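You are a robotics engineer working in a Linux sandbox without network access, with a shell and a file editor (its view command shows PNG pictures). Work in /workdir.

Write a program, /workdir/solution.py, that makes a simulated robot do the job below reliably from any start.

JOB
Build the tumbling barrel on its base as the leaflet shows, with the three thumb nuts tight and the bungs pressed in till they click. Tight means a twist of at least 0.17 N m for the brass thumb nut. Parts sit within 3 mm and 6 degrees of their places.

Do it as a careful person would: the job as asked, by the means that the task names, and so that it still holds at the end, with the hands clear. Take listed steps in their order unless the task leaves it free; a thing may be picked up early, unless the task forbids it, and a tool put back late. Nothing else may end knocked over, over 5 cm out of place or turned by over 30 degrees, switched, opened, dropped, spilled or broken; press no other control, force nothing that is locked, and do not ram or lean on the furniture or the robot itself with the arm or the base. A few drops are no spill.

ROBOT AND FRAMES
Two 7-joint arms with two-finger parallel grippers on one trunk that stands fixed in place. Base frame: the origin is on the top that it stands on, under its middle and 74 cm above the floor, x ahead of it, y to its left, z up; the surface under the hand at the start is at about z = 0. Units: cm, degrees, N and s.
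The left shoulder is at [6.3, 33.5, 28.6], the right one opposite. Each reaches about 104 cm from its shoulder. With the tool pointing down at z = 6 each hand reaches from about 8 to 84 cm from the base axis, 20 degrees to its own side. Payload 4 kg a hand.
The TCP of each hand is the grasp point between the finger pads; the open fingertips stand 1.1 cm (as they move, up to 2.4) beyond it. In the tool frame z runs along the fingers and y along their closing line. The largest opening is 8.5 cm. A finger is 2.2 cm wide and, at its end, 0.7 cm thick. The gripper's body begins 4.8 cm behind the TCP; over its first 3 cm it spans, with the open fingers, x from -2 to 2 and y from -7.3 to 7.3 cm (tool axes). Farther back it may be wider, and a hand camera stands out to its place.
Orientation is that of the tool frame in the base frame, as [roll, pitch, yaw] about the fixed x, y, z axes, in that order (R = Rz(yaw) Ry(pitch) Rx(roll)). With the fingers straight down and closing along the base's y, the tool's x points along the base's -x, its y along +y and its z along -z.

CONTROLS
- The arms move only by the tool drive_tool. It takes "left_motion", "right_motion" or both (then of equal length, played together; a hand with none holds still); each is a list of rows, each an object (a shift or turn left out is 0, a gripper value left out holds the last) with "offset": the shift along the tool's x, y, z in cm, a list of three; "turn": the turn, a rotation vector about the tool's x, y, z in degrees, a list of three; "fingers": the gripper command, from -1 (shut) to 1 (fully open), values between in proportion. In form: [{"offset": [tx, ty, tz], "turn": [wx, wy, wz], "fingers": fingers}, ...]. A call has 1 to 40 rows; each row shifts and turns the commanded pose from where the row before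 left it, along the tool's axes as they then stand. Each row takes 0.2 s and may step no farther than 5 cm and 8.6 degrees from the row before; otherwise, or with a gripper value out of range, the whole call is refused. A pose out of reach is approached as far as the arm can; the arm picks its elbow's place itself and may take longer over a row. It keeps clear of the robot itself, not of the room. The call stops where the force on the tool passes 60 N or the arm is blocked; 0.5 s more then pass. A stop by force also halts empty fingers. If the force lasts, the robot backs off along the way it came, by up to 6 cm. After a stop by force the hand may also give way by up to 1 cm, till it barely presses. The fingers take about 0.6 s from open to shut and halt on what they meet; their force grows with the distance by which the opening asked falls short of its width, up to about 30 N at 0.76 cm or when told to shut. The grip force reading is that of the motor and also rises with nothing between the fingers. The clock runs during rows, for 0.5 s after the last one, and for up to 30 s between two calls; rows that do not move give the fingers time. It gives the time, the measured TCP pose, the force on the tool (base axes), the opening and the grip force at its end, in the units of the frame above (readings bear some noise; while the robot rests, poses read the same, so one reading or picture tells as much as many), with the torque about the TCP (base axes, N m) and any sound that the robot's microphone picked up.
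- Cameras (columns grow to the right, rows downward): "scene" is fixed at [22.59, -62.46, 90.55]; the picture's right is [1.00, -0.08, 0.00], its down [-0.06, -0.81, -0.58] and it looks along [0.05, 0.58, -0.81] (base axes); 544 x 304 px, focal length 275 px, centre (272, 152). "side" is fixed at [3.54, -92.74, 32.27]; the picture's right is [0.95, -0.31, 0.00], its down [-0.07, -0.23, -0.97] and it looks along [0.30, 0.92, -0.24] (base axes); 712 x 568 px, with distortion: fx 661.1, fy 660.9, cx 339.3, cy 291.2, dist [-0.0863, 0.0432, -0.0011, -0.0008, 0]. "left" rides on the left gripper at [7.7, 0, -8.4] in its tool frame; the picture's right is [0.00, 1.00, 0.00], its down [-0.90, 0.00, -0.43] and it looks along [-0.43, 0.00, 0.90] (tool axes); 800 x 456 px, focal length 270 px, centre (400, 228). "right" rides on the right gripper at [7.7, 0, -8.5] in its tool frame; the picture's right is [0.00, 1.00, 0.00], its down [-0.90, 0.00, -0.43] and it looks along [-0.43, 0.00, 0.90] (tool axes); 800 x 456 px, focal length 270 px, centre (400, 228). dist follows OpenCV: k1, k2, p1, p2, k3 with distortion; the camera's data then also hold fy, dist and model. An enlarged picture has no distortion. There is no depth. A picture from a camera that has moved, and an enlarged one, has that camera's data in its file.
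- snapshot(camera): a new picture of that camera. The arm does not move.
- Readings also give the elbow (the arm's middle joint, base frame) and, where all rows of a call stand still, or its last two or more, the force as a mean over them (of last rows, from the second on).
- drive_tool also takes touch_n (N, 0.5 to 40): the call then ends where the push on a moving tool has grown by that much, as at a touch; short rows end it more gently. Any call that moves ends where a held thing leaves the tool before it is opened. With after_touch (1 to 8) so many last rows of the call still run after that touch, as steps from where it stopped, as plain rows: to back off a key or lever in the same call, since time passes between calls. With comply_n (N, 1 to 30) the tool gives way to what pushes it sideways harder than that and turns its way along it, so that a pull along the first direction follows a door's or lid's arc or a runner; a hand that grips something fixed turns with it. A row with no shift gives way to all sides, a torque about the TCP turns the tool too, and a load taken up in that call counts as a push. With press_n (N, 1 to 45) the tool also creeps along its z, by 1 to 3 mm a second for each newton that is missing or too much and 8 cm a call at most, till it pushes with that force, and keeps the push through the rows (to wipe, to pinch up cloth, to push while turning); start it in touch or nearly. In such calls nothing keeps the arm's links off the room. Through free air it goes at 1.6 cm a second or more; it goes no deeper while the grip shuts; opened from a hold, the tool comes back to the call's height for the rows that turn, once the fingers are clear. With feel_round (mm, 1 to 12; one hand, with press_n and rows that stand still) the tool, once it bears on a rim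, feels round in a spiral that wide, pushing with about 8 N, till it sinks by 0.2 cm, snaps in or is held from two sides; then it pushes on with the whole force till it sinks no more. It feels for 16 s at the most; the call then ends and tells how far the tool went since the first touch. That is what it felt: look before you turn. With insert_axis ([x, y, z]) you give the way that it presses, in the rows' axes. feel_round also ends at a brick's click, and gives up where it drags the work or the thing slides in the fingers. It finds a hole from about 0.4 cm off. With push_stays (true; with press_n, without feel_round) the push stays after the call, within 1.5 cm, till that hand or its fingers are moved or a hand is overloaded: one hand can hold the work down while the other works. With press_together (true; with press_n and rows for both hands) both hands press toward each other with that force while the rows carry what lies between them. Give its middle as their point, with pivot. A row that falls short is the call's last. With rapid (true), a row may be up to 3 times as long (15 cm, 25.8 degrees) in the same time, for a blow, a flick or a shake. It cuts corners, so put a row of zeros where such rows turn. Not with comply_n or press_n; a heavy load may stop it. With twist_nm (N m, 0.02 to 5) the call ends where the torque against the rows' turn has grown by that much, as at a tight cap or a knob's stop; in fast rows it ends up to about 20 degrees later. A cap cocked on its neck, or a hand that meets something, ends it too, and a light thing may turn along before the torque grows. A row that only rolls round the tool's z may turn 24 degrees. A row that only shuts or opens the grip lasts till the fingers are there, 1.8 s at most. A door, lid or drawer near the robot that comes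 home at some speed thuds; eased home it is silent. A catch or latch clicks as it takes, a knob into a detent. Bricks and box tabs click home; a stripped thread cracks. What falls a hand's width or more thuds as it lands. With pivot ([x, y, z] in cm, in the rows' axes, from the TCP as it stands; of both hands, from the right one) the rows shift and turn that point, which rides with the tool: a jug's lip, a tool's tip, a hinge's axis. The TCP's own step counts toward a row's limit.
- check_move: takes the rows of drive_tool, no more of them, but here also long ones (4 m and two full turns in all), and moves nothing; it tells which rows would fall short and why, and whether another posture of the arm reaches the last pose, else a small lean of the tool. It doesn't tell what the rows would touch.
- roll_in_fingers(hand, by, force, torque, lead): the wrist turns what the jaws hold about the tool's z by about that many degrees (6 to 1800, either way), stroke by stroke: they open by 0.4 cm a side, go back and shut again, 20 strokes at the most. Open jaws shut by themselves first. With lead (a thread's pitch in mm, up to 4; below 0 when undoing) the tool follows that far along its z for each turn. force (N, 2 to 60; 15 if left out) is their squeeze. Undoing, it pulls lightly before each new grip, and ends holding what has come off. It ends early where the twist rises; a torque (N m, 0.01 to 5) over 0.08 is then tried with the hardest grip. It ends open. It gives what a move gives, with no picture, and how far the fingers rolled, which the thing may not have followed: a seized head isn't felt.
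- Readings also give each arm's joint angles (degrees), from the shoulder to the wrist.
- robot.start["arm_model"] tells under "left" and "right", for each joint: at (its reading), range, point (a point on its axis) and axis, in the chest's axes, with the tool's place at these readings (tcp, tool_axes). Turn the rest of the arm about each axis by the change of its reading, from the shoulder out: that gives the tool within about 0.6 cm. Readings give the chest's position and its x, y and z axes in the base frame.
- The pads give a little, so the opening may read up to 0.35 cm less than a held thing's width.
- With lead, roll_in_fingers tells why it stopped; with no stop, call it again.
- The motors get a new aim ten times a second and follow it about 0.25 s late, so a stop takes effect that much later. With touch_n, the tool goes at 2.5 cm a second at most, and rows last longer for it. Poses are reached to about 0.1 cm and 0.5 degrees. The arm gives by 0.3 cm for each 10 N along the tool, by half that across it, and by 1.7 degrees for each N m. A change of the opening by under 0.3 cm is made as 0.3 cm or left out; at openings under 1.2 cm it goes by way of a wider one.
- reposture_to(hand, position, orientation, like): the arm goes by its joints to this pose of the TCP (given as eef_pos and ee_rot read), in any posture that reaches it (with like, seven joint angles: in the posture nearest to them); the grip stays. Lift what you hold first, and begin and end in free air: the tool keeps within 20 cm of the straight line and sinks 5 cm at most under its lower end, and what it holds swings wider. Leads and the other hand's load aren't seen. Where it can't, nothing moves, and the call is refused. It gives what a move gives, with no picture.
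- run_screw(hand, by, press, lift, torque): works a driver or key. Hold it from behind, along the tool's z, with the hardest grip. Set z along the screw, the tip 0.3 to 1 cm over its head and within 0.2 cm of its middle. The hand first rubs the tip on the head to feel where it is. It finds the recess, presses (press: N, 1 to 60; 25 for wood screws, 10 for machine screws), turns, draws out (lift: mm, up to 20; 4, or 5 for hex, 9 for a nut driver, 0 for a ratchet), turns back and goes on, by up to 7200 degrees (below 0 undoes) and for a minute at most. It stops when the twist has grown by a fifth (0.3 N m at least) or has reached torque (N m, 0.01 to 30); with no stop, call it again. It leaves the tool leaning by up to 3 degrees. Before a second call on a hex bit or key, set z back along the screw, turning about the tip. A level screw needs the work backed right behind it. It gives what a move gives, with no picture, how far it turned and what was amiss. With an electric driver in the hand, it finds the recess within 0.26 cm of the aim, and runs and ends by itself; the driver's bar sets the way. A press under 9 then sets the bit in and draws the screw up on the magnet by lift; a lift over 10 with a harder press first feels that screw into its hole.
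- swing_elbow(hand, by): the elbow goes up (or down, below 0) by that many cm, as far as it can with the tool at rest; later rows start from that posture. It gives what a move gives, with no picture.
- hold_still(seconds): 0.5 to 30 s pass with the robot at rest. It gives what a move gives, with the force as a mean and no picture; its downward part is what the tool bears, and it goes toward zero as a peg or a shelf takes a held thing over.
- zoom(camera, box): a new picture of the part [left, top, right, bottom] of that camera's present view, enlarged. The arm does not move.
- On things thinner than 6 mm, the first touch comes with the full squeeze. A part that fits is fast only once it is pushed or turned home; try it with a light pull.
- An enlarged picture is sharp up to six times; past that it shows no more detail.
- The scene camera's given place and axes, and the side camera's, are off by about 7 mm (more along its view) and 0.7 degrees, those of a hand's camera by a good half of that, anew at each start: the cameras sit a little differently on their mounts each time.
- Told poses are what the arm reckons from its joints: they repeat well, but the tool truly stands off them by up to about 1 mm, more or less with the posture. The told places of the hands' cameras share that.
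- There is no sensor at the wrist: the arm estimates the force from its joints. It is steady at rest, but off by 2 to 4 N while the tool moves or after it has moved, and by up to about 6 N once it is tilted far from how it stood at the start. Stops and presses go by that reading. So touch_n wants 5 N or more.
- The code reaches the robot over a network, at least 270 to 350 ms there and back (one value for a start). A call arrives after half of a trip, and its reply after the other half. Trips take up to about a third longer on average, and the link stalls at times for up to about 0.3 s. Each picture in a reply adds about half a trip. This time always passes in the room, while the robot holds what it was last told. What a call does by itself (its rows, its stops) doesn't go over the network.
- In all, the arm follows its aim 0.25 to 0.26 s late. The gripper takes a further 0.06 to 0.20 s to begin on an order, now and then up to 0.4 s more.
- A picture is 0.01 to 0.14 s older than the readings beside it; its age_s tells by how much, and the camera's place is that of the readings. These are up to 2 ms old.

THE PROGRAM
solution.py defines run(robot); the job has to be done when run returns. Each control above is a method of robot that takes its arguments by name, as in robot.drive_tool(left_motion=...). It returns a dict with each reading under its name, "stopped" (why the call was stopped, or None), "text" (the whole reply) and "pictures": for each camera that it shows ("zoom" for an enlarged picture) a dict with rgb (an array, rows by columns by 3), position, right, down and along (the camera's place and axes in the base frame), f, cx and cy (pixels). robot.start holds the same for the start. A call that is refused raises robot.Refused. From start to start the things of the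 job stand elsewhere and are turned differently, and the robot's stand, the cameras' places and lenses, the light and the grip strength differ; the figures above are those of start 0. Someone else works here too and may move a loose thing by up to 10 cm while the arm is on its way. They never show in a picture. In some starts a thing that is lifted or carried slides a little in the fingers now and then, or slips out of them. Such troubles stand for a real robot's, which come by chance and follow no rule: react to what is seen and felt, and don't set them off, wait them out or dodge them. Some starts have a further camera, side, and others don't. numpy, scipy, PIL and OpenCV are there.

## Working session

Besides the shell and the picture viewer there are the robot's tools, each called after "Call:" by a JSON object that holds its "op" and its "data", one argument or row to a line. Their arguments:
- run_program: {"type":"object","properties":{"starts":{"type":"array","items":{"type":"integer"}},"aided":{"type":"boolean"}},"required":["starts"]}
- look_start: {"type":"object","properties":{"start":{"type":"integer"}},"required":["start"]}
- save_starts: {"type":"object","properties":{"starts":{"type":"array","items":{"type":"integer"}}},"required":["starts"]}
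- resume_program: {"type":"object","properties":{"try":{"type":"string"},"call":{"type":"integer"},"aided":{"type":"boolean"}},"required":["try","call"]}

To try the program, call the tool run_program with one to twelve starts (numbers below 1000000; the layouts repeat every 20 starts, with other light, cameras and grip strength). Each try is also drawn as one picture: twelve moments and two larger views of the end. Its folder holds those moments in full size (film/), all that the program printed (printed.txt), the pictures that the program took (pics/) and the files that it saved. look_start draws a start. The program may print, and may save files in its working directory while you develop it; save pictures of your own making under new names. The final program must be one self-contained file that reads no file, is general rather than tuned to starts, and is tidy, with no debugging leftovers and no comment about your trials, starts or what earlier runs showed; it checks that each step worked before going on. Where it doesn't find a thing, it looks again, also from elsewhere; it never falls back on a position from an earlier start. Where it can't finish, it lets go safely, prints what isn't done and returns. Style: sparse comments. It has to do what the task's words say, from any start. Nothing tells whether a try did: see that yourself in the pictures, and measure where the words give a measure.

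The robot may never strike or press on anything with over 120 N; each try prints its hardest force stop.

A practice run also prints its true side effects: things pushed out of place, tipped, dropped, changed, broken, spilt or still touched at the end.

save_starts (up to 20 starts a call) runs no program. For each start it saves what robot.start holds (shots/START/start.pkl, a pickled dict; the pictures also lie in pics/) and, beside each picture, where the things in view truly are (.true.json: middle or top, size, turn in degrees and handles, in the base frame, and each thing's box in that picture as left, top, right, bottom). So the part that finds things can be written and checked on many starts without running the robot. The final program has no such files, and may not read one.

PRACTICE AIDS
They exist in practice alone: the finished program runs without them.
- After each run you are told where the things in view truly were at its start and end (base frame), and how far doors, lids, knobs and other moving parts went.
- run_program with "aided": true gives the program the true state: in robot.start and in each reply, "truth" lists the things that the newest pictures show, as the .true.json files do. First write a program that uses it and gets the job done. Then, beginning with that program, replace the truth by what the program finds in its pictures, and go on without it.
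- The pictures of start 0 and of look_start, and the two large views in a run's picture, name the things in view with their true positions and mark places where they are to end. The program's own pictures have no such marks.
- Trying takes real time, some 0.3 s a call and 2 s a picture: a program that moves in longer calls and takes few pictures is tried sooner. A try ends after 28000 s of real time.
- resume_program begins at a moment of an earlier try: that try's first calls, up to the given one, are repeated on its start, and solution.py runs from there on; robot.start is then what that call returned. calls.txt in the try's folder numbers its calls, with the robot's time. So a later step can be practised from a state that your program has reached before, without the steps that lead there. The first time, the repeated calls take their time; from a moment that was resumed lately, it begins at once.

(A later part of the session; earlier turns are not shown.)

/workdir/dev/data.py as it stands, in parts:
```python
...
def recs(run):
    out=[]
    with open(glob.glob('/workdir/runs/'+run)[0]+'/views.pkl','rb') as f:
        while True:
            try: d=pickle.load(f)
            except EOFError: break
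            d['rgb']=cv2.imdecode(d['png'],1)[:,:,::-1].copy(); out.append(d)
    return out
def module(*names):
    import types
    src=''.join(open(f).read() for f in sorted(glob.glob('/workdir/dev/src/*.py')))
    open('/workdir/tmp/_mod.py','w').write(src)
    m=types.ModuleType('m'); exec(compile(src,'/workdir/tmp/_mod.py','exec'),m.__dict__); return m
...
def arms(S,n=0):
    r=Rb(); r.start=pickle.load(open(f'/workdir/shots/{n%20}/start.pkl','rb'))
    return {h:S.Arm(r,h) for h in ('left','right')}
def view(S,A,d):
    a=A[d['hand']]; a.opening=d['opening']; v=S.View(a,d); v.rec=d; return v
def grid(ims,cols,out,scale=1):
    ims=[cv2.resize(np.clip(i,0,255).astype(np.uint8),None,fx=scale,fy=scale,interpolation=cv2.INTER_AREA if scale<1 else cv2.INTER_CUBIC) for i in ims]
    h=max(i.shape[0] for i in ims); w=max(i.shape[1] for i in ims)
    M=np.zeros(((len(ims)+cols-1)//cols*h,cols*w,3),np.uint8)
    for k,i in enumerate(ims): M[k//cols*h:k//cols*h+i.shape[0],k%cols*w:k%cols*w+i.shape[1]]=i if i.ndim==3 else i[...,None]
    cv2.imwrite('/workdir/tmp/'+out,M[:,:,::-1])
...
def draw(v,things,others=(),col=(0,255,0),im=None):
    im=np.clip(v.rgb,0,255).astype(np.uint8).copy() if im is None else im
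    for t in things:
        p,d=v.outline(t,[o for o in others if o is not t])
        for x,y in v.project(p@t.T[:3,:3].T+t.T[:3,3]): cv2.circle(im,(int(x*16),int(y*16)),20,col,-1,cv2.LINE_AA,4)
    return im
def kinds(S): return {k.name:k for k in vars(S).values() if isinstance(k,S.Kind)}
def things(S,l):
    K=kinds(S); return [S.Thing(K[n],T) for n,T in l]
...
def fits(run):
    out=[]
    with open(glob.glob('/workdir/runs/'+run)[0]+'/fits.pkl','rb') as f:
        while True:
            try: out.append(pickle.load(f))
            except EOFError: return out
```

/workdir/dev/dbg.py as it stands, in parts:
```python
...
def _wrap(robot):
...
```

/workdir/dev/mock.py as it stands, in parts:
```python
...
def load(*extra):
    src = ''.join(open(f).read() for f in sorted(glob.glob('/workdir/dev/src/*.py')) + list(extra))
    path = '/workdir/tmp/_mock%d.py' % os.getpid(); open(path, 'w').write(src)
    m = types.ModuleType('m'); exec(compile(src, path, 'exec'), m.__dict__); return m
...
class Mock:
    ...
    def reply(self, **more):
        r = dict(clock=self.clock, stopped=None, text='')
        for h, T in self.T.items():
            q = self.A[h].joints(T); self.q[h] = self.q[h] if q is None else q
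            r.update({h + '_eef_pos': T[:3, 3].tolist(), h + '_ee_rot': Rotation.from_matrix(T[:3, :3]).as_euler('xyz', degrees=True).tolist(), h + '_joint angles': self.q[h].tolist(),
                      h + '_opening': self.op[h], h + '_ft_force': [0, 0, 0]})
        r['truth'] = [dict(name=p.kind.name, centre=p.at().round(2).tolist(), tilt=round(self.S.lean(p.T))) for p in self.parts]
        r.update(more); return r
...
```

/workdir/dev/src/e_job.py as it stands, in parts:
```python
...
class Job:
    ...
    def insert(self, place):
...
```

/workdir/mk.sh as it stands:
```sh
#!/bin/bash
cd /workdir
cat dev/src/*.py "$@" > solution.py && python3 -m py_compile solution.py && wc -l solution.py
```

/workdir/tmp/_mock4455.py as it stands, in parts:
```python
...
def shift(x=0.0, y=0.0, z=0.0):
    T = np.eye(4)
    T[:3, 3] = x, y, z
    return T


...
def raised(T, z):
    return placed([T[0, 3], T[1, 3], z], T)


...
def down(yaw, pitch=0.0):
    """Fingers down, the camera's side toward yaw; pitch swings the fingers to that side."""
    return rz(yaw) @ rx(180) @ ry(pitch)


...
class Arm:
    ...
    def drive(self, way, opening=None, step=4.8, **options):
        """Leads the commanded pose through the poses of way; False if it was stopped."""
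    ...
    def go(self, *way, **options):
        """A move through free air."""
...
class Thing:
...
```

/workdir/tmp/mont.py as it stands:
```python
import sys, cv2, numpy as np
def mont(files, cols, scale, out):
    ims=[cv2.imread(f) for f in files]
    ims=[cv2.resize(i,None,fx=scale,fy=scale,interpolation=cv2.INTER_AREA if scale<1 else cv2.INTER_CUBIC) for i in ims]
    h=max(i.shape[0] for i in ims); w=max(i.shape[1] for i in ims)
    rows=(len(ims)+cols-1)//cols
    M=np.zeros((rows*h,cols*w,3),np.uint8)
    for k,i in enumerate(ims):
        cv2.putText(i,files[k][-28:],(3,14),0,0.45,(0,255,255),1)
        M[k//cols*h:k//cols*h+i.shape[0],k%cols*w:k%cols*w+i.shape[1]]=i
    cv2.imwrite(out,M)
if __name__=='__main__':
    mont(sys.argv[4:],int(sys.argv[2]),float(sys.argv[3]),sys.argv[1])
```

View /workdir/start0/pics/000_scene.png

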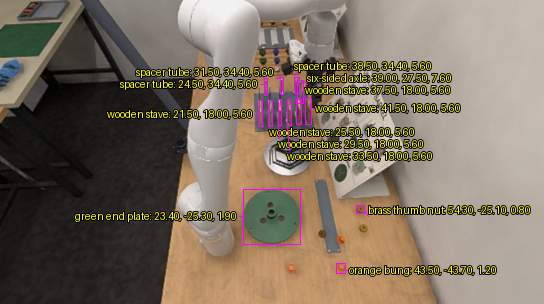

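```bash
cd /workdir && grep -n '=====' runs/021_start55/log.txt | tail -8; awk '/===== mount bung/{f=1} f' runs/021_start55/log.txt | cut -c1-330 | head -70
```

```text
388:===== mount tube [0.  8.5 0.8] yaw 90.0 lean 0.0 cpu 48
421:===== mount tube [-7.36 -4.25  0.8 ] yaw -150.0 lean 0.0 cpu 52
454:===== mount tube [ 7.36 -4.25  0.8 ] yaw -30.0 lean 0.0 cpu 56
487:===== mount plate [ 0.  0. 10.] yaw 0.0 lean 0.0 cpu 60
518:===== mount nut [ 0.   8.5 11.6] yaw 90.0 lean 0.0 cpu 67
560:===== mount nut [-7.36 -4.25 11.6 ] yaw -150.0 lean 0.0 cpu 72
600:===== mount nut [ 7.36 -4.25 11.6 ] yaw -30.0 lean 0.0 cpu 76
658:===== mount bung [ 0.   3.6 10.9] yaw 90.0 lean 0.0 cpu 85
===== mount bung [ 0.   3.6 10.9] yaw 90.0 lean 0.0 cpu 85
> examine bung [ 57.41 -39.8    0.  ] yaw 0.0 lean 0.0 cpu 85
  #434 1364 r drive 16  [ 57.4  -39.81  10.44] [179.9  -0.2  90.2] F [-0.5 -2.6  0.4] op 8.48 q [-14  41 -11  88   9  52  91] 
  #436 1371 r drive 29  [ 57.42 -39.76  10.47] [ 180.     0.1 -120. ] F [-1.7 -2.5 -0.3] op 8.48 q [ 18  46  45  89 -36  60 -84] 
    best [435, 437] examine bung 0.68 [0.59 0.36 0.68] [ 57.53 -40.03  -0.13] yaw -0.0 lean 2.1 moved [ 0.09  0.01 -0.13] 
> take bung [ 57.53 -40.03  -0.13] yaw -0.0 lean 2.1 right [0.   0.   3.61] yaw -45.0 lean 180.0  cpu 86
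  #439 1377 r drive 16  [ 57.47 -40.22   7.16] [-178.6    1.5  -45. ] F [-1.3 -3.5  0.2] op 3.08 q [  6  45  26  90 -26  52 -15] 
    fit [440] take bung 0.70 [ 57.51 -40.03  -0.14] yaw 0.1 lean 2.0 moved [-0.02  0.   -0.  ] 
  #441 1381 r drive 9 {'touch_n': 10} [ 57.57 -40.15   3.51] [-178.     1.   -45.1] F [-1.  -2.7  2.1] op 3.04 q [  5  48  24  92 -28  46 -13] 
    fit [442] take bung 0.65 [ 57.52 -40.01  -0.14] yaw 0.2 lean 2.0 moved [ 0.01  0.02 -0.01] 
  #443 1383 r drive 1  [ 57.56 -40.14   3.57] [-178.    1.  -45.] F [-1.4 -2.4  2.5] op 1.56 q [  5  48  24  92 -28  46 -13] 
  #444 1385 r drive 4  [ 57.54 -40.16   6.08] [-178.     0.9  -45. ] F [-1.3 -4.  -0.6] op 1.56 q [  6  46  25  91 -27  49 -14] 
> insert [ 0.   3.6 10.9] yaw 135.0 lean 0.0 cpu 87
  #445 1391 r drive 23  [36.84 -6.45 22.08] [-179.9   -0.2   89. ] F [ 1.  -2.5  0.1] op 1.56 q [ 35  19  -7 101   2  60  46] 
    best [446] watch bung 0.57 [0.57 0.59 0.62] [36.77 -6.52 18.35] yaw 134.1 lean 0.1 moved [-0.06 -0.06 -0.07] 
    best [446] watch plate 0.76 [0.76 0.73] [ 36.68 -10.    10.08] yaw -0.9 lean 0.0 moved [-0.03  0.02 -0.  ] ERR [0.08 0.   0.08] tilt 0
  watch off [ 0.04 -0.12  7.45] rot [-0.06  0.07 -0.  ]
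  #447 1394 r drive 9 {'touch_n': 10} [36.77 -6.27 18.34] [-179.9   -0.2   89. ] F [-1.2 -2.   0.5] op 1.56 q [ 37  22  -5 105   2  54  46] 
    best [448] watch bung 0.63 [0.63 0.61 0.65] [36.72 -6.42 14.53] yaw 134.1 lean 0.3 moved [ 0.   -0.04 -0.04] 
    best [448] watch plate 0.70 [0.7 0.7] [ 36.68 -10.    10.07] yaw -1.0 lean 0.0 moved [ 0.   -0.01 -0.01] ERR [ 0.08 -0.    0.07] tilt 0
  watch off [-0.02 -0.02  3.63] rot [-0.3   0.02  0.06]
  #449 1398 r drive 6 {'touch_n': 10} [36.76 -6.28 15.95] [179.8  -0.4  89. ] F [-1.9 -1.8  2.7] op 1.56 q [ 37  23  -5 107   2  49  46] 
    best [450] watch bung 0.64 [0.64 0.64 0.69] [36.74 -6.4  12.17] yaw 134.1 lean 0.3 moved [-0.   -0.02 -0.02] 
    best [450] watch plate 0.65 [0.65 0.67] [36.66 -9.98 10.08] yaw -1.1 lean 0.0 moved [-0.02  0.02  0.  ] ERR [0.06 0.02 0.08] tilt 0
  watch off [ 0.   -0.01  1.27] rot [-0.18 -0.27  0.24]
> press_in [ 0.   3.6 10.9] yaw 135.0 lean 0.0  [36.74 -6.38 10.9 ] yaw 133.9 lean 0.0 cpu 89
  #451 1400 r drive 4 {'touch_n': 6} [36.77 -6.27 15.14] [-179.8   -0.8   89. ] F [-0.2 -1.4  1.7] op 1.56 q [ 36  24  -5 108   2  48  47] ['stopped in row 4 (right hand): the force on the tool changed by as much as was asked; the commanded pose now l']
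  #452 1403 r drive 8 {'press_n': 22} [36.74 -6.41 15.01] [-179.9   -1.    89. ] F [-6.2 -7.  21.1] op 1.56 q [ 36  24  -5 108   2  47  47] 
  #453 1405 r drive 8 {'press_n': 32} [36.74 -6.41 14.99] [-179.9   -0.8   88.9] F [ -7.3 -10.3  31.9] op 1.56 q [ 36  24  -5 108   2  47  46] 
    best [454] watch bung 0.65 [0.65 0.61 0.68] [36.68 -6.51 11.23] yaw 134.0 lean 0.2 moved [-0.   -0.04  0.04] 
    best [454] watch plate 0.69 [0.69 0.67] [36.64 -9.95 10.09] yaw -1.1 lean 0.0 moved [-0.02  0.03  0.  ] ERR [-0.06  0.05  0.09] tilt 0
  watch off [-0.03 -0.16  0.33] rot [ 0.18 -0.04  0.13]
  #455 1408 r drive 3 {'touch_n': 10} [36.71 -6.48 14.87] [-179.8   -0.4   88.8] F [-1.9 -5.6  4.1] op 1.56 q [ 36  24  -5 108   2  48  46] ['stopped in row 2 (right hand): the force on the tool changed by as much as was asked; the commanded pose now l']
    best [456] watch bung 0.74 [0.63 0.51 0.74] [36.68 -7.09 10.7 ] yaw 133.9 lean 0.9 moved [ 0.03 -0.43 -0.43] 
    best [456] watch plate 0.66 [0.66 0.65] [36.66 -9.98 10.09] yaw -1.1 lean 0.0 moved [ 0.02 -0.03  0.01] ERR [-0.04  0.02  0.09] tilt 0
  watch off [-0.05 -0.71 -0.2 ] rot [-0.87  0.09  0.02]
  #457 1410 r drive 6 {'touch_n': 10} [36.86 -5.69 16.34] [-179.9   -1.4   88.8] F [-0.9 -4.1 -0.6] op 1.56 q [ 36  23  -6 106   2  50  46] 
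    best [458] watch bung 0.59 [0.59 0.56 0.6 ] [36.82 -6.13 12.14] yaw 133.9 lean 0.1 moved [0.   0.01 0.  ] 
    best [458] watch plate 0.60 [0.6  0.69] [36.65 -9.92 10.07] yaw -1.0 lean 0.0 moved [-0.01  0.06 -0.01] ERR [-0.05  0.08  0.07] tilt 0
  watch off [0.1  0.19 1.24] rot [ 0.14 -0.01 -0.09]
> press_in [ 0.   3.6 10.9] yaw 135.0 lean 0.0  [36.72 -6.32 10.9 ] yaw 134.0 lean 0.0 cpu 91
  #459 1413 r drive 4 {'touch_n': 6} [36.71 -5.81 15.13] [-179.8   -1.4   88.8] F [-0.4 -2.4  2.3] op 1.56 q [ 36  24  -6 108   2  48  46] 
  #460 1416 r drive 8 {'press_n': 22} [36.74 -5.8  15.13] [-179.9   -1.4   88.8] F [-4.  -6.5 21.4] op 1.56 q [ 36  24  -6 108   2  47  46] 
  #461 1418 r drive 8 {'press_n': 32} [36.75 -5.79 15.13] [180.   -1.4  88.8] F [-6.4 -8.4 31.9] op 1.56 q [ 36  24  -6 108   2  47  46] 
    best [462] watch bung 0.69 [0.69 0.68 0.69] [36.76 -6.24 10.94] yaw 133.9 lean 0.2 moved [-0.    0.01  0.01] 
    best [462] watch plate 0.75 [0.75 0.72] [36.68 -9.94 10.09] yaw -1.0 lean 0.0 moved [ 0.02 -0.02  0.01] ERR [-0.02  0.05  0.09] tilt 0
  watch off [0.02 0.11 0.04] rot [ 0.13 -0.21 -0.04]
  #463 1420 r drive 4 {'touch_n': 10} [36.75 -5.77 15.06] [-180.    -1.5   88.9] F [-0.4 -3.   1.2] op 1.56 q [ 36  24  -6 108   2  47  46] ['stopped in row 2 (right hand): the force on the tool changed by as much as was asked; the commanded pose now l']
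    best [464] watch bung 0.61 [0.61 0.48 0.58] [36.77 -6.18 10.83] yaw 134.0 lean 0.1 moved [ 0.01  0.05 -0.05] 
    best [464] watch plate 0.71 [0.71 0.65] [36.69 -9.94 10.09] yaw -1.0 lean 0.0 moved [0.02 0.01 0.01] ERR [-0.01  0.06  0.09] tilt 0
  watch off [ 0.01  0.16 -0.07] rot [ 0.06 -0.12  0.04]
  #465 1423 r drive 4 {'touch_n': 10} [36.74 -5.97 16.43] [-179.6   -1.2   88.9] F [ 0.5 -2.   0.5] op 1.56 q [ 36  23  -6 106   2  50  46] 
    best [466] watch bung 0.60 [0.6  0.53 0.61] [36.72 -6.44 12.18] yaw 134.0 lean 0.4 moved [-0.   -0.01  0.  ] 
    best [466] watch plate 0.64 [0.64 0.66] [36.68 -9.97 10.08] yaw -1.2 lean 0.0 moved [-0.01 -0.03 -0.  ] ERR [-0.02  0.03  0.08] tilt 0
  watch off [-0.03 -0.07  1.28] rot [-0.37  0.18  0.18]
> press_in [ 0.   3.6 10.9] yaw 135.0 lean 0.0  [36.76 -6.25 10.9 ] yaw 133.8 lean 0.0 cpu 92
  #467 1425 r drive 4 {'touch_n': 6} [36.73 -5.77 15.17] [180.   -1.5  88.9] F [-0.5 -1.4  2.4] op 1.56 q [ 36  24  -6 108   2  47  46] 
  #468 1428 r drive 8 {'press_n': 22} [36.78 -5.73 15.05] [179.9  -1.5  88.9] F [-5.9 -5.5 21.6] op 1.56 q [ 36  24  -6 108   2  47  46] 
  #469 1430 r drive 8 {'press_n': 32} [36.79 -5.72 15.04] [179.8  -1.5  88.9] F [-8.  -7.5 31.9] op 1.56 q [ 36  24  -6 108   2  47  46] 
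    best [470] watch bung 0.68 [0.68 0.63 0.67] [36.8  -6.13 10.82] yaw 134.0 lean 0.3 moved [-0.   -0.01  0.  ] 
    best [470] watch plate 0.70 [0.7  0.71] [36.67 -9.93 10.09] yaw -1.2 lean 0.0 moved [-0.01  0.04  0.01] ERR [-0.03  0.07  0.09] tilt 0
  watch off [ 0.05  0.2  -0.08] rot [-0.12 -0.33  0.24]
  #471 1432 r drive 4 {'touch_n': 10} [36.77 -5.75 15.05] [180.   -1.5  88.9] F [-0.7 -3.   3. ] op 1.56 q [ 36  24  -7 108   2  47  46] ['stopped in row 2 (right hand): the force on the tool changed by as much as was asked; the commanded pose now l']
    best [472] watch bung 0.68 [0.68 0.66 0.71] [36.77 -6.18 10.81] yaw 134.0 lean 0.3 moved [-0.  0. -0.] 
    best [472] watch plate 0.78 [0.78 0.7 ] [36.68 -9.94 10.08] yaw -1.2 lean 0.0 moved [ 0.01 -0.01  0.  ] ERR [-0.02  0.06  0.08] tilt 0
  watch off [ 0.01  0.16 -0.09] rot [-0.25 -0.17  0.22]
  #473 1435 r drive 4 {'touch_n': 10} [36.75 -5.89 16.38] [-179.6   -1.9   88.4] F [-0.5 -1.4 -0.3] op 1.56 q [ 35  23  -7 107   2  49  46] 
    best [474] watch bung 0.64 [0.64 0.57 0.63] [36.72 -6.32 12.15] yaw 133.5 lean 0.3 moved [-0.   -0.01  0.  ] 
    best [474] watch plate 0.67 [0.67 0.7 ] [36.69 -9.95 10.08] yaw -1.3 lean 0.0 moved [ 0.   -0.01  0.  ] ERR [-0.01  0.05  0.08] tilt 0
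  watch off [-0.05  0.03  1.25] rot [ 0.07  0.24 -0.21]
```

```bash
cd /workdir && cat > dev/show.py <<'E'
"""show.py run out cols scale call... : the views of these calls with the best fits drawn"""
import sys; sys.path.insert(0,'/workdir/dev')
from data import *
run,out,cols,scale=sys.argv[1:5]; calls=[int(c) for c in sys.argv[5:] if c.isdigit()]; raw='raw' in sys.argv
S=module(); n=int(run.split('start')[1].split('_')[0]) if 'start' in run else int(run.split('_')[1]); A=arms(S,n); R={d['call']:d for d in recs(run) if d['call'] in calls}; F=fits(run); K=kinds(S); ims=[]
for c in calls:
    d=R[c]; v=view(S,A,d); A[d['hand']].error=d['error']; im=d['rgb'].copy(); best={}
    for f in F:
        if c in f['calls'] and f['share']>best.get(f['kind'],{'share':-1})['share']: best[f['kind']]=f
    if not raw:
        for f,col in zip(best.values(),[(0,255,0),(255,0,255),(0,255,255),(255,255,0),(255,0,0)]*3):
            t=S.Thing(K[f['kind']],f['T']); im=draw(v,[t],things(S,f['others']),col,im)
    cv2.putText(im,str(c),(5,25),0,0.8,(255,255,255),2); ims.append(im)
grid(ims,int(cols),out,float(scale))
E
python3 dev/show.py 021_start55 a.png 2 0.9 448 450 454 456 458 462
```

```text
(no output)
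```

View /workdir/tmp/a.png

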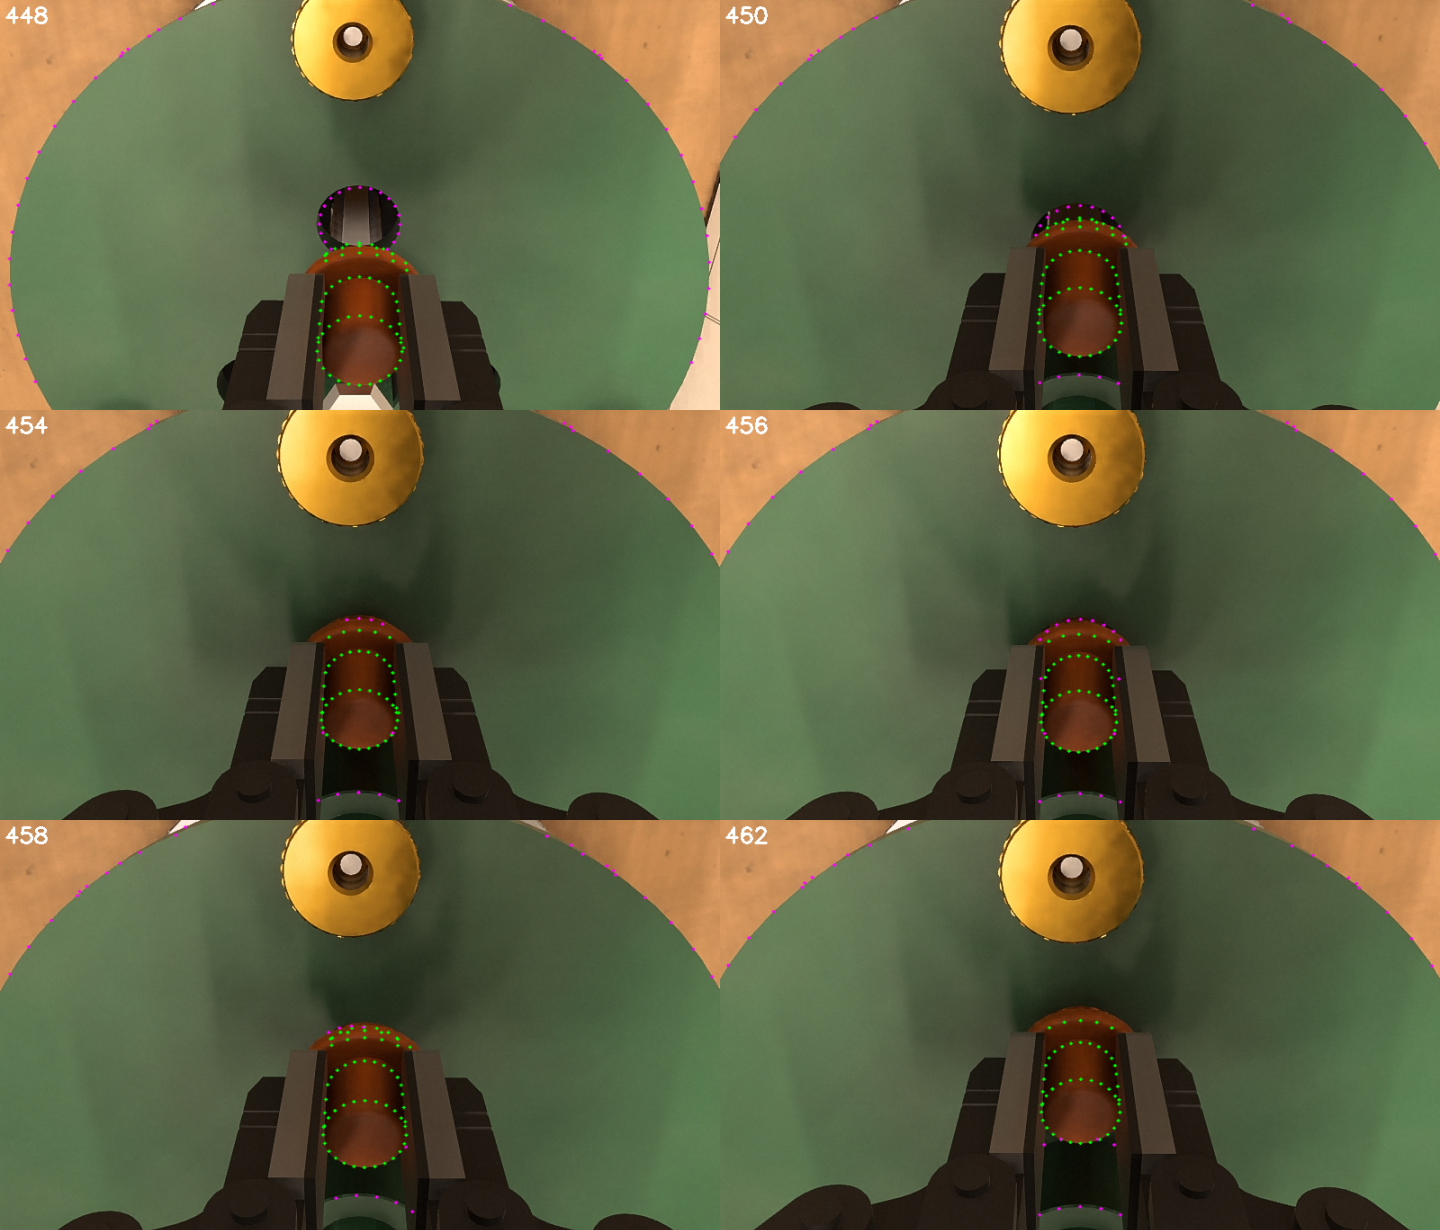

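```bash
cd /workdir && python3 dev/show.py 021_start55 a.png 2 0.9 435 437 440 442; grep -n -i -B3 -A12 'bung' dev/x4.py | sed -n 1,60p; head -c 600 runs/021_start55/calls.txt; sed -n 450,454p runs/021_start55/calls.txt | cut -c1-300
```

```text
65-    setup(job, B, things)
66-    arm = job.arms[0]; L = Arm(robot, 'left'); L.travel(L.home, 30)
67-    parts = [next(p for p in job.parts if p.kind is k) for k in (AXLE, VANE, STAVE, TUBE)]
68:    for k, n in ((NUT, 'nut'), (BUNG, 'bung'), (PLATE, 'plate')):
69-        t = next(t for t in things if n in t['name']); parts.append(Thing(k, shift(*t['centre'][:2]) @ rz(t['yaw'])))
70-    for j, part in enumerate(parts):
71-        kind = part.kind
72-        cost, arm, G, a0, i, a1, pitch = job.plan(part, [shift(30, -55, 20)])
73-        H = inverse(G); P = part.T @ rz(a0) @ G; lift = G[2, 3] + 15.8
74-        arm.travel(raised(P, 20), opening=kind.width + 1.5)
75-        arm.go(shift(z=6) @ P); arm.drive([P], step=1.5); arm.grip(0)
76-        arm.drive([shift(z=3) @ P], step=1); arm.go(raised(P, lift))
77-        for yaw in (-20, -110):
78-            Q = shift(30, -55, 25 + G[2, 3]) @ down(yaw)
79-            arm.travel(Q, 30)
80-            side(robot, apply(Q @ H, [0, 0, 1]), 3.5 if kind is not PLATE else 9, kind.name + str(yaw))
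1 0.9 s drive_tool
2 2.0 s drive_tool
3 9.4 s drive_tool
4 10.9 s drive_tool
5 17.1 s drive_tool
6 18.4 s drive_tool
7 19.4 s drive_tool
8 19.8 s snapshot
9 22.5 s drive_tool
10 23.9 s drive_tool
11 25.0 s drive_tool
12 25.3 s snapshot
13 28.3 s drive_tool
14 29.7 s drive_tool
15 30.8 s drive_tool
16 31.1 s snapshot
17 39.3 s drive_tool
18 39.7 s zoom
19 43.5 s drive_tool
20 43.9 s zoom
21 46.3 s drive_tool
22 46.6 s zoom
23 50.5 s drive_tool
24 50.9 s zoom
25 57.4 s drive_tool
26 64.0 s drive_tool
27 64.3 s zoom
28 68.2 s drive_tool
29 69.2 s drive_tool
30 69.5 s zoom
31 72.0 s drive_tool
32 450 1397.8 s zoom
451 1400.3 s drive_tool
452 1402.8 s drive_tool
453 1405.2 s drive_tool
454 1405.6 s zoom
```

View /workdir/tmp/a.png

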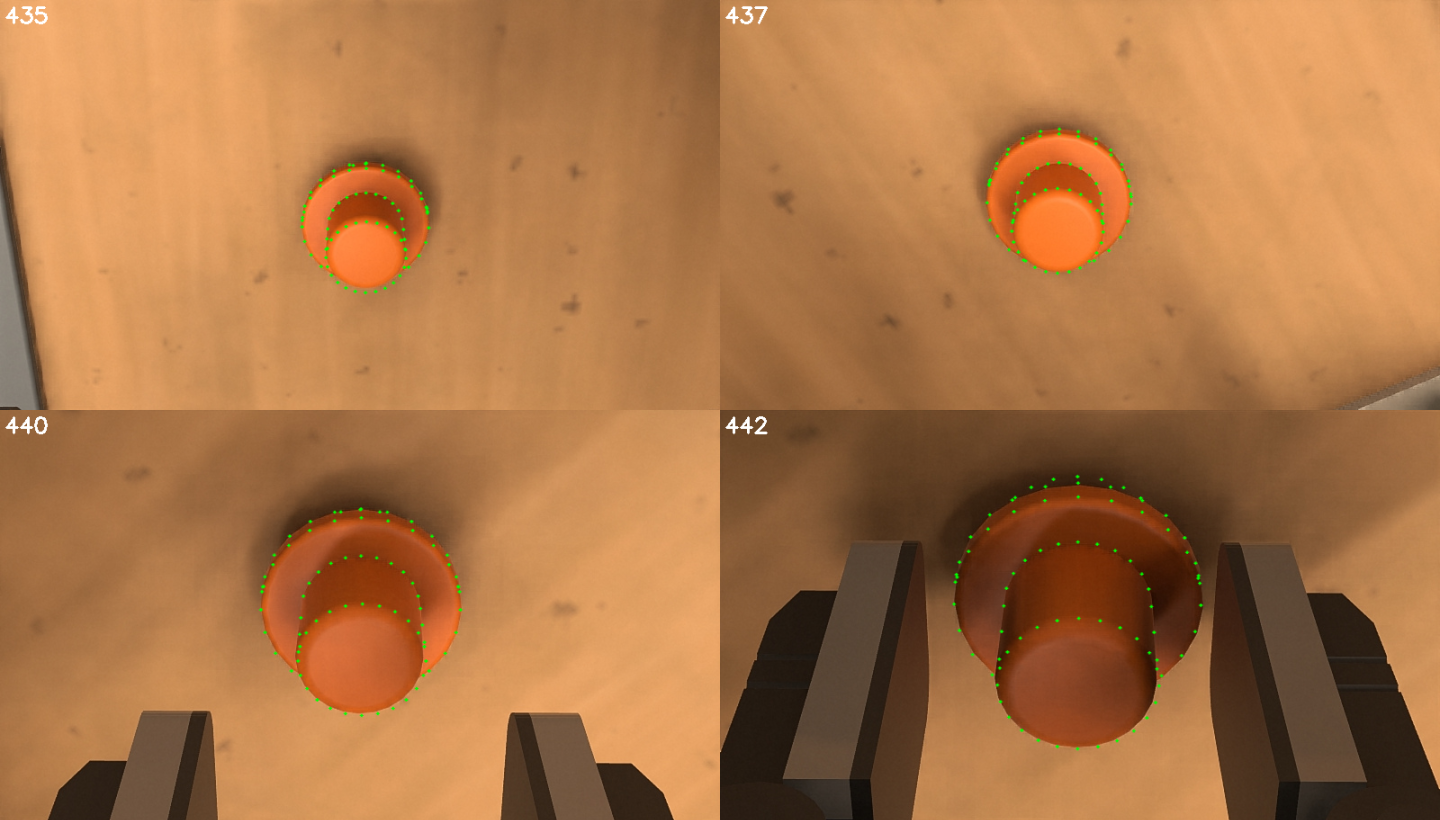

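```bash
cd /workdir && ls runs | head -60 | tr '\n' ' '; ls runs/01[0-3]*/ | head -60 | tr '\n' ' '; sed -n 50,64p dev/x4.py; sed -n 80,89p dev/x4.py
```

```text
002_start0 003_start0 004_start0 005_start14 006_start0 007_start0 008_start14 009_start14 010_start14 011_start14 012_start14 013_start14 014_start20 014_start21 014_start22 014_start23 014_start24 014_start25 014_start26 014_start27 014_start28 014_start29 014_start30 014_start31 015_start32 015_start33 015_start34 015_start35 015_start36 015_start37 015_start38 015_start39 016_start40 016_start41 016_start42 016_start43 016_start44 016_start45 016_start46 016_start47 016_start48 016_start49 016_start50 016_start51 017_start43 017_start48 017_start50 017_start52 017_start53 017_start54 017_start55 017_start56 018_start43 018_start48 018_start52 018_start53 019_start0 020_start51 020_start54 020_start55 runs/010_start14/: calls.txt film film.png pics printed.txt recs.pkl solution.py  runs/011_start14/: calls.txt film film.png pics printed.txt recs.pkl solution.py  runs/012_start14/: calls.txt film film.png pics printed.txt recs.pkl solution.py  runs/013_start14/: calls.txt film film.png pics printed.txt recs.pkl solution.py 

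def side(robot, point, size, name):
    p = robot.start['pictures']['side']
    d = point - np.array(p['position']); z = d @ p['along']
    c = np.array([p['cx'], p['cy']]) + p['f'] * np.array([d @ p['right'], d @ p['down']]) / z
    h = max(p['f'] * size / z, 48) * np.array([1.25, 1])
    r = robot.zoom(camera='side', box=np.r_[c - h, c + h].tolist())['pictures']['zoom']
    cv2.imwrite('my_' + name + '.png', np.asarray(r['rgb'])[:, :, ::-1]); print(name, 'px/cm %.1f' % (r['f'] / z))

def run(robot):
    _wrap(robot)
    job = Job(robot); job.arms = job.arms[:1]
    things = robot.start['truth']
    B = np.array(min(t['centre'] for t in things if t['name'] == 'wooden stave')) * [1, 1, 0] + [10, -18, 0]
            side(robot, apply(Q @ H, [0, 0, 1]), 3.5 if kind is not PLATE else 9, kind.name + str(yaw))
            _TAG[0] = kind.name; arm.picture(apply(Q @ H, [0, 0, kind.height - 1.5]), 5 if kind is not PLATE else 9)
        if kind is PLATE:
            Q = shift(30, -55, 30) @ down(-110, 50)
            arm.travel(Q, 30); side(robot, apply(Q @ H, [0, 0, 1]), 9, 'under')
        Q = shift(44 + 5 * (j % 3), -58 - 8 * (j // 3), 0.05 + G[2, 3]) @ down(-30)
        if kind is PLATE: Q = P
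        arm.travel(raised(Q, lift), lift); arm.go(shift(z=1) @ Q); arm.drive([shift(z=-.3) @ Q], step=.2, touch_n=6)
        arm.grip(kind.width + 1.5); arm.go(raised(Q, 22))
        _TAG[0] = 'stood ' + kind.name; arm.picture(apply(Q @ H, [0, 0, kind.height]), 4 if kind is not PLATE else 10)
```

```bash
cd /workdir && find runs -name 'my_*bung*' -o -name 'my_*nut*' | head; f=$(find runs -name 'my_bung-*' -o -name 'my_nut-*' | sort | tail -4); python3 tmp/mont.py tmp/a.png 2 1 $f; grep -h 'px/cm' $(dirname $(echo $f | cut -d' ' -f1))/printed.txt; python3 - <<'E'
import json
for t in json.load(open('/workdir/shots/0/pics/000_scene.true.json')) if True else []:
    print(t) if isinstance(t,dict) and ('bung' in t['name'] or 'nut' in t['name']) else None
E
```

```text
runs/019_start0/my_bung-20.png
runs/019_start0/my_nut-110.png
runs/019_start0/my_nut-20.png
runs/019_start0/my_bung-110.png
axle-20 px/cm 79.4
axle-110 px/cm 79.1
vane-20 px/cm 79.0
vane-110 px/cm 79.0
stave-20 px/cm 79.0
stave-110 px/cm 79.0
tube-20 px/cm 79.6
tube-110 px/cm 79.1
nut-20 px/cm 79.0
nut-110 px/cm 79.1
bung-20 px/cm 79.0
bung-110 px/cm 79.0
```

```bash
cd /workdir && python3 - <<'E'
import cv2,numpy as np,json
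ims=[]
for n in ('bung-20','bung-110','nut-20','nut-110'):
    im=cv2.imread(f'runs/019_start0/my_{n}.png'); h,w=im.shape[:2]
    c=im[h//2-150:h//2+150,w//2-170:w//2+170]; ims.append(cv2.resize(c,None,fx=2,fy=2,interpolation=cv2.INTER_CUBIC))
cv2.imwrite('tmp/a.png',np.vstack([np.hstack(ims[:2]),np.hstack(ims[2:])]))
d=json.load(open('/workdir/shots/0/pics/000_scene.true.json'))
print(type(d), list(d)[:5] if isinstance(d,dict) else '')
for t in (d['things'] if isinstance(d,dict) else d):
    if 'bung' in t['name'] or 'nut' in t['name']: print(t)
E
```

```text
<class 'dict'> ['time_s', 'things']
{'name': 'brass thumb nut', 'centre': [54.3, -25.1, 0.8], 'size': [2.5, 2.5, 1.5], 'yaw': 86.0, 'tilt': 0, 'foot_top_z': [0.0, 1.5], 'box': [356, 205, 364, 213]}
{'name': 'orange bung', 'centre': [43.5, -43.7, 1.2], 'size': [2.7, 2.7, 2.4], 'yaw': 137.0, 'tilt': 0, 'foot_top_z': [0.0, 2.4], 'box': [336, 263, 345, 273]}
```

View /workdir/tmp/a.png

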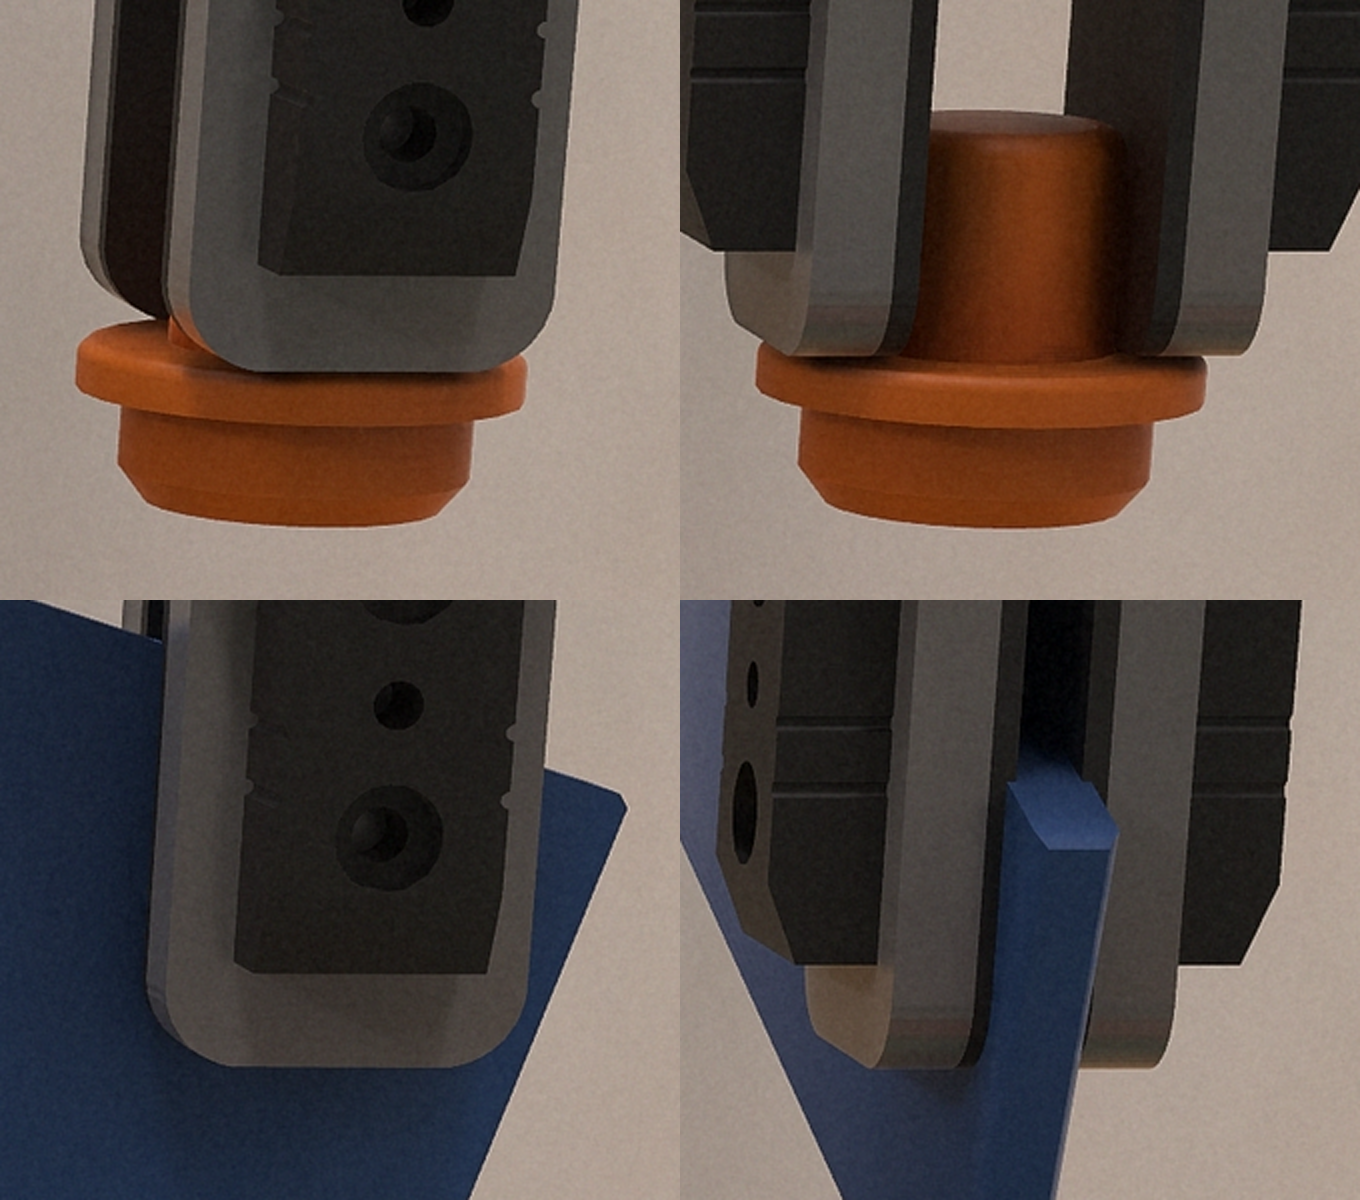

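```bash
cd /workdir && cat > dev/x5.py <<'E'

def run(robot):
    _wrap(robot)
    arm = Arm(robot, 'right')
    arm.aim = arm.T
    P = shift(36.77, -6.27, 15.6) @ down(89)
    for dx, dy in ((0, 0), (0, -0.15), (0, 0.15), (0.15, 0), (-0.15, 0), (0, -0.3), (0, 0.3), (0.3, 0), (-0.3, 0), (0, -0.45), (0, 0.45)):
        arm.go(raised(arm.aim, 15.7)); arm.go(shift(dx, dy) @ P)
        arm.drive([shift(dx, dy, -0.9) @ P], step=0.2, touch_n=6)
        print(dx, dy, arm.T[:3, 3], arm.reply['right_ft_force'], arm.reply.get('heard'))
    arm.go(raised(arm.aim, 15.7)); arm.go(P)
    arm.drive([shift(0, 0, -0.9) @ P], step=0.2, touch_n=6)
    arm.drive([arm.aim] * 8, press_n=25, feel_round=3)
    print(arm.T[:3, 3], arm.reply['right_ft_force'], arm.reply.get('heard'), arm.reply['text'][:600])
E
./mk.sh dev/dbg.py dev/x5.py
```

```text
1215 solution.py
```

Call:
{"op": "resume_program", "data": {
  "try": "021_start55",
  "call": 450,
  "aided": true
}}

```text
start 55: the program ran to its end; ended at 1454 s after 37 calls; force stops 0; side effects: barrel bung is still touched; picture: runs/022_start55/film.png
truly, at the start (base frame, cm): wooden stave middle [26.5, 8.0, 5.6], turned -90.0 degrees; wooden stave middle [30.5, 8.0, 5.6], turned -90.0 degrees; wooden stave middle [34.5, 8.0, 5.6], turned -90.0 degrees; wooden stave middle [38.5, 8.0, 5.6], turned -90.0 degrees; wooden stave middle [42.5, 8.0, 5.6], turned -90.0 degrees; wooden stave middle [46.5, 8.0, 5.6], turned -90.0 degrees; blue vane middle [26.5, 17.5, 5.5], turned -90.0 degrees; blue vane middle [31.0, 17.5, 5.5], turned -90.0 degrees; blue vane middle [35.5, 17.5, 5.5], turned -90.0 degrees; six-sided axle middle [44.0, 17.5, 7.6], turned -90.0 degrees; spacer tube middle [29.5, 24.4, 5.6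], turned -90.0 degrees; spacer tube middle [36.5, 24.4, 5.6], turned -90.0 degrees; spacer tube middle [43.5, 24.4, 5.6], turned -90.0 degrees; green end plate middle [30.1, -32.3, 1.9], turned -89.0 degrees; brass thumb nut middle [27.2, -49.3, 0.8], turned -21.0 degrees; orange bung middle [50.3, -48.7, 1.5], turned 80.0 degrees
truly, at the end (base frame, cm): wooden stave middle [39.3, -14.8, 5.8], turned -150.0 degrees; wooden stave middle [33.7, -14.8, 5.8], turned 149.0 degrees; wooden stave middle [31.0, -9.9, 5.8], turned 89.0 degrees; wooden stave middle [33.9, -5.1, 5.8], turned 29.0 degrees; wooden stave middle [39.5, -5.2, 5.8], turned -31.0 degrees; wooden stave middle [42.2, -10.1, 5.8], turned -91.0 degrees; blue vane middle [36.5, -13.2, 5.7], turned -91.0 degrees; blue vane middle [33.8, -8.3, 5.7], turned -31.0 degrees; blue vane middle [39.4, -8.4, 5.7], turned 29.0 degrees; six-sided axle middle [36.6, -10.0, 7.8], turned 0.0 degrees; spacer tube middle [43.9, -14.3, 5.8], turned -121.0 degrees; spacer tube middle [29.2, -14.1, 5.8], turned 58.0 degrees; spacer tube middle [36.7, -1.5, 5.8], turned 119.0 degrees; green end plate middle [36.6, -10.0, 11.9], turned -91.0 degrees; brass thumb nut middle [43.9, -14.3, 12.4], turned 176.0 degrees; orange bung middle [50.3, -48.7, 1.5], turned 80.0 degrees
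0 0 [36.82 -6.26 15.14] [-0.8, -1.8, 2.8] None
0 -0.15 [36.7  -6.43 15.25] [-1.3, -2.3, 1.6] None
0 0.15 [36.8  -6.1  15.16] [0.5, -2.1, 2.8] None
0.15 0 [36.9  -6.27 15.15] [0.2, -2.1, 2.9] None
-0.15 0 [36.69 -6.4  15.21] [-0.3, -2.4, 2.6] None
0 -0.3 [36.83 -6.56 15.17] [-1.0, -1.9, 2.0] None
0 0.3 [36.81 -5.99 15.16] [-1.2, -1.9, 2.0] None
0.3 0 [37.09 -6.26 15.17] [-0.6, -1.4, 2.2] None
-0.3 0 [36.53 -6.27 15.16] [-0.1, -2.1, 0.9] None
0 -0.45 [36.81 -6.66 15.18] [-0.2, -1.4, 1.8] None
0 0.45 [36.78 -5.81 15.17] [-1.5, -2.7, 1.6] None
[36.69 -6.66 14.83] [-0.9, -1.6, 3.9] None clock: 1454.3
left_eef_pos: [31.19, 69.05, 35.6]
left_ee_rot: [-180.0, -0.2, 55.0]
left_ft_force: [0.7, -1.7, -0.8]
left_mean force: [0.68, -1.73, -0.9]
left_torque: [0.2, -0.26, -0.23]
left_opening: 8.48
left_grip_force: 0.0
left_joint angles: [-54.4, 17.3, 1.1, 76.8, -0.4, 85.8, 0.6]
left_elbow: [12.8, 43.51, 68.81]
right_eef_pos: [36.69, -6.66, 14.83]
right_ee_rot: [179.6, -2.2, 89.7]
right_ft_force: [-0.9, -1.6, 3.9]
right_mean force: [-2.09, -2.08, 8.69]
right_torque: [0.32, -0.12, -0.14]
right_opening: 1.56
right_grip_force: 43.2
right_joint angles: [33.5, 23.6, -7.8, 109.7, 2.4, 45.2, 4
```

```bash
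cd /workdir && tail -3 runs/022_start55/log.txt | cut -c1-900; grep -n -i 'bung' runs/01[0-3]*/printed.txt | head; grep -n -i 'snap' runs/0{0,1}*/printed.txt runs/0{0,1}*/log.txt | cut -c1-250| head -20
```

```text
  #35 1444 r drive 1  [36.76 -6.31 15.54] [-179.9    0.    89. ] F [-2.5 -2.2  0.8] op 1.56 q [ 36  24  -6 107   3  49  45] 
  #36 1446 r drive 5 {'touch_n': 6} [36.8  -6.29 15.25] [-179.7    0.3   89. ] F [-2.5 -3.3  1. ] op 1.56 q [ 36  25  -6 107   4  49  45] ['stopped in row 5 (right hand): the force on the tool changed by as much as was asked; the commanded pose now l']
  #37 1454 r drive 8 {'press_n': 25, 'feel_round': 3} [36.69 -6.66 14.83] [179.6  -2.2  89.7] F [-0.9 -1.6  3.9] op 1.56 q [ 34  24  -8 110   2  45  47] ['the right tool went since the first touch: [-0.04, -0.27, -0.22]', 'stopped in row 8 (right hand): it sank and bears again, or is held from two sides; the commanded pose is now t']
runs/013_start14/printed.txt:16: 783.6 r press 20 [ 39.64 -21.81  14.52] [-180.     0.2  -30.1] F [-7.  -0.9 21.5] T [-0.28, 0.18, -0.01] op 1.55 35.8 q [ 35  20  22 118 -11  44 -37]  ['heard: snap']
runs/013_start14/printed.txt:17:["right joints allow a turn about the tool's z of: [200.0, -300.0]", 'heard: snap'] None {'stopped': None, 'clock': 783.6, "right joints allow a turn about the tool's z of": [200.0, -300.0], 'heard': 'snap'}grep: runs/00*/log.txt: No such file or directory
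```

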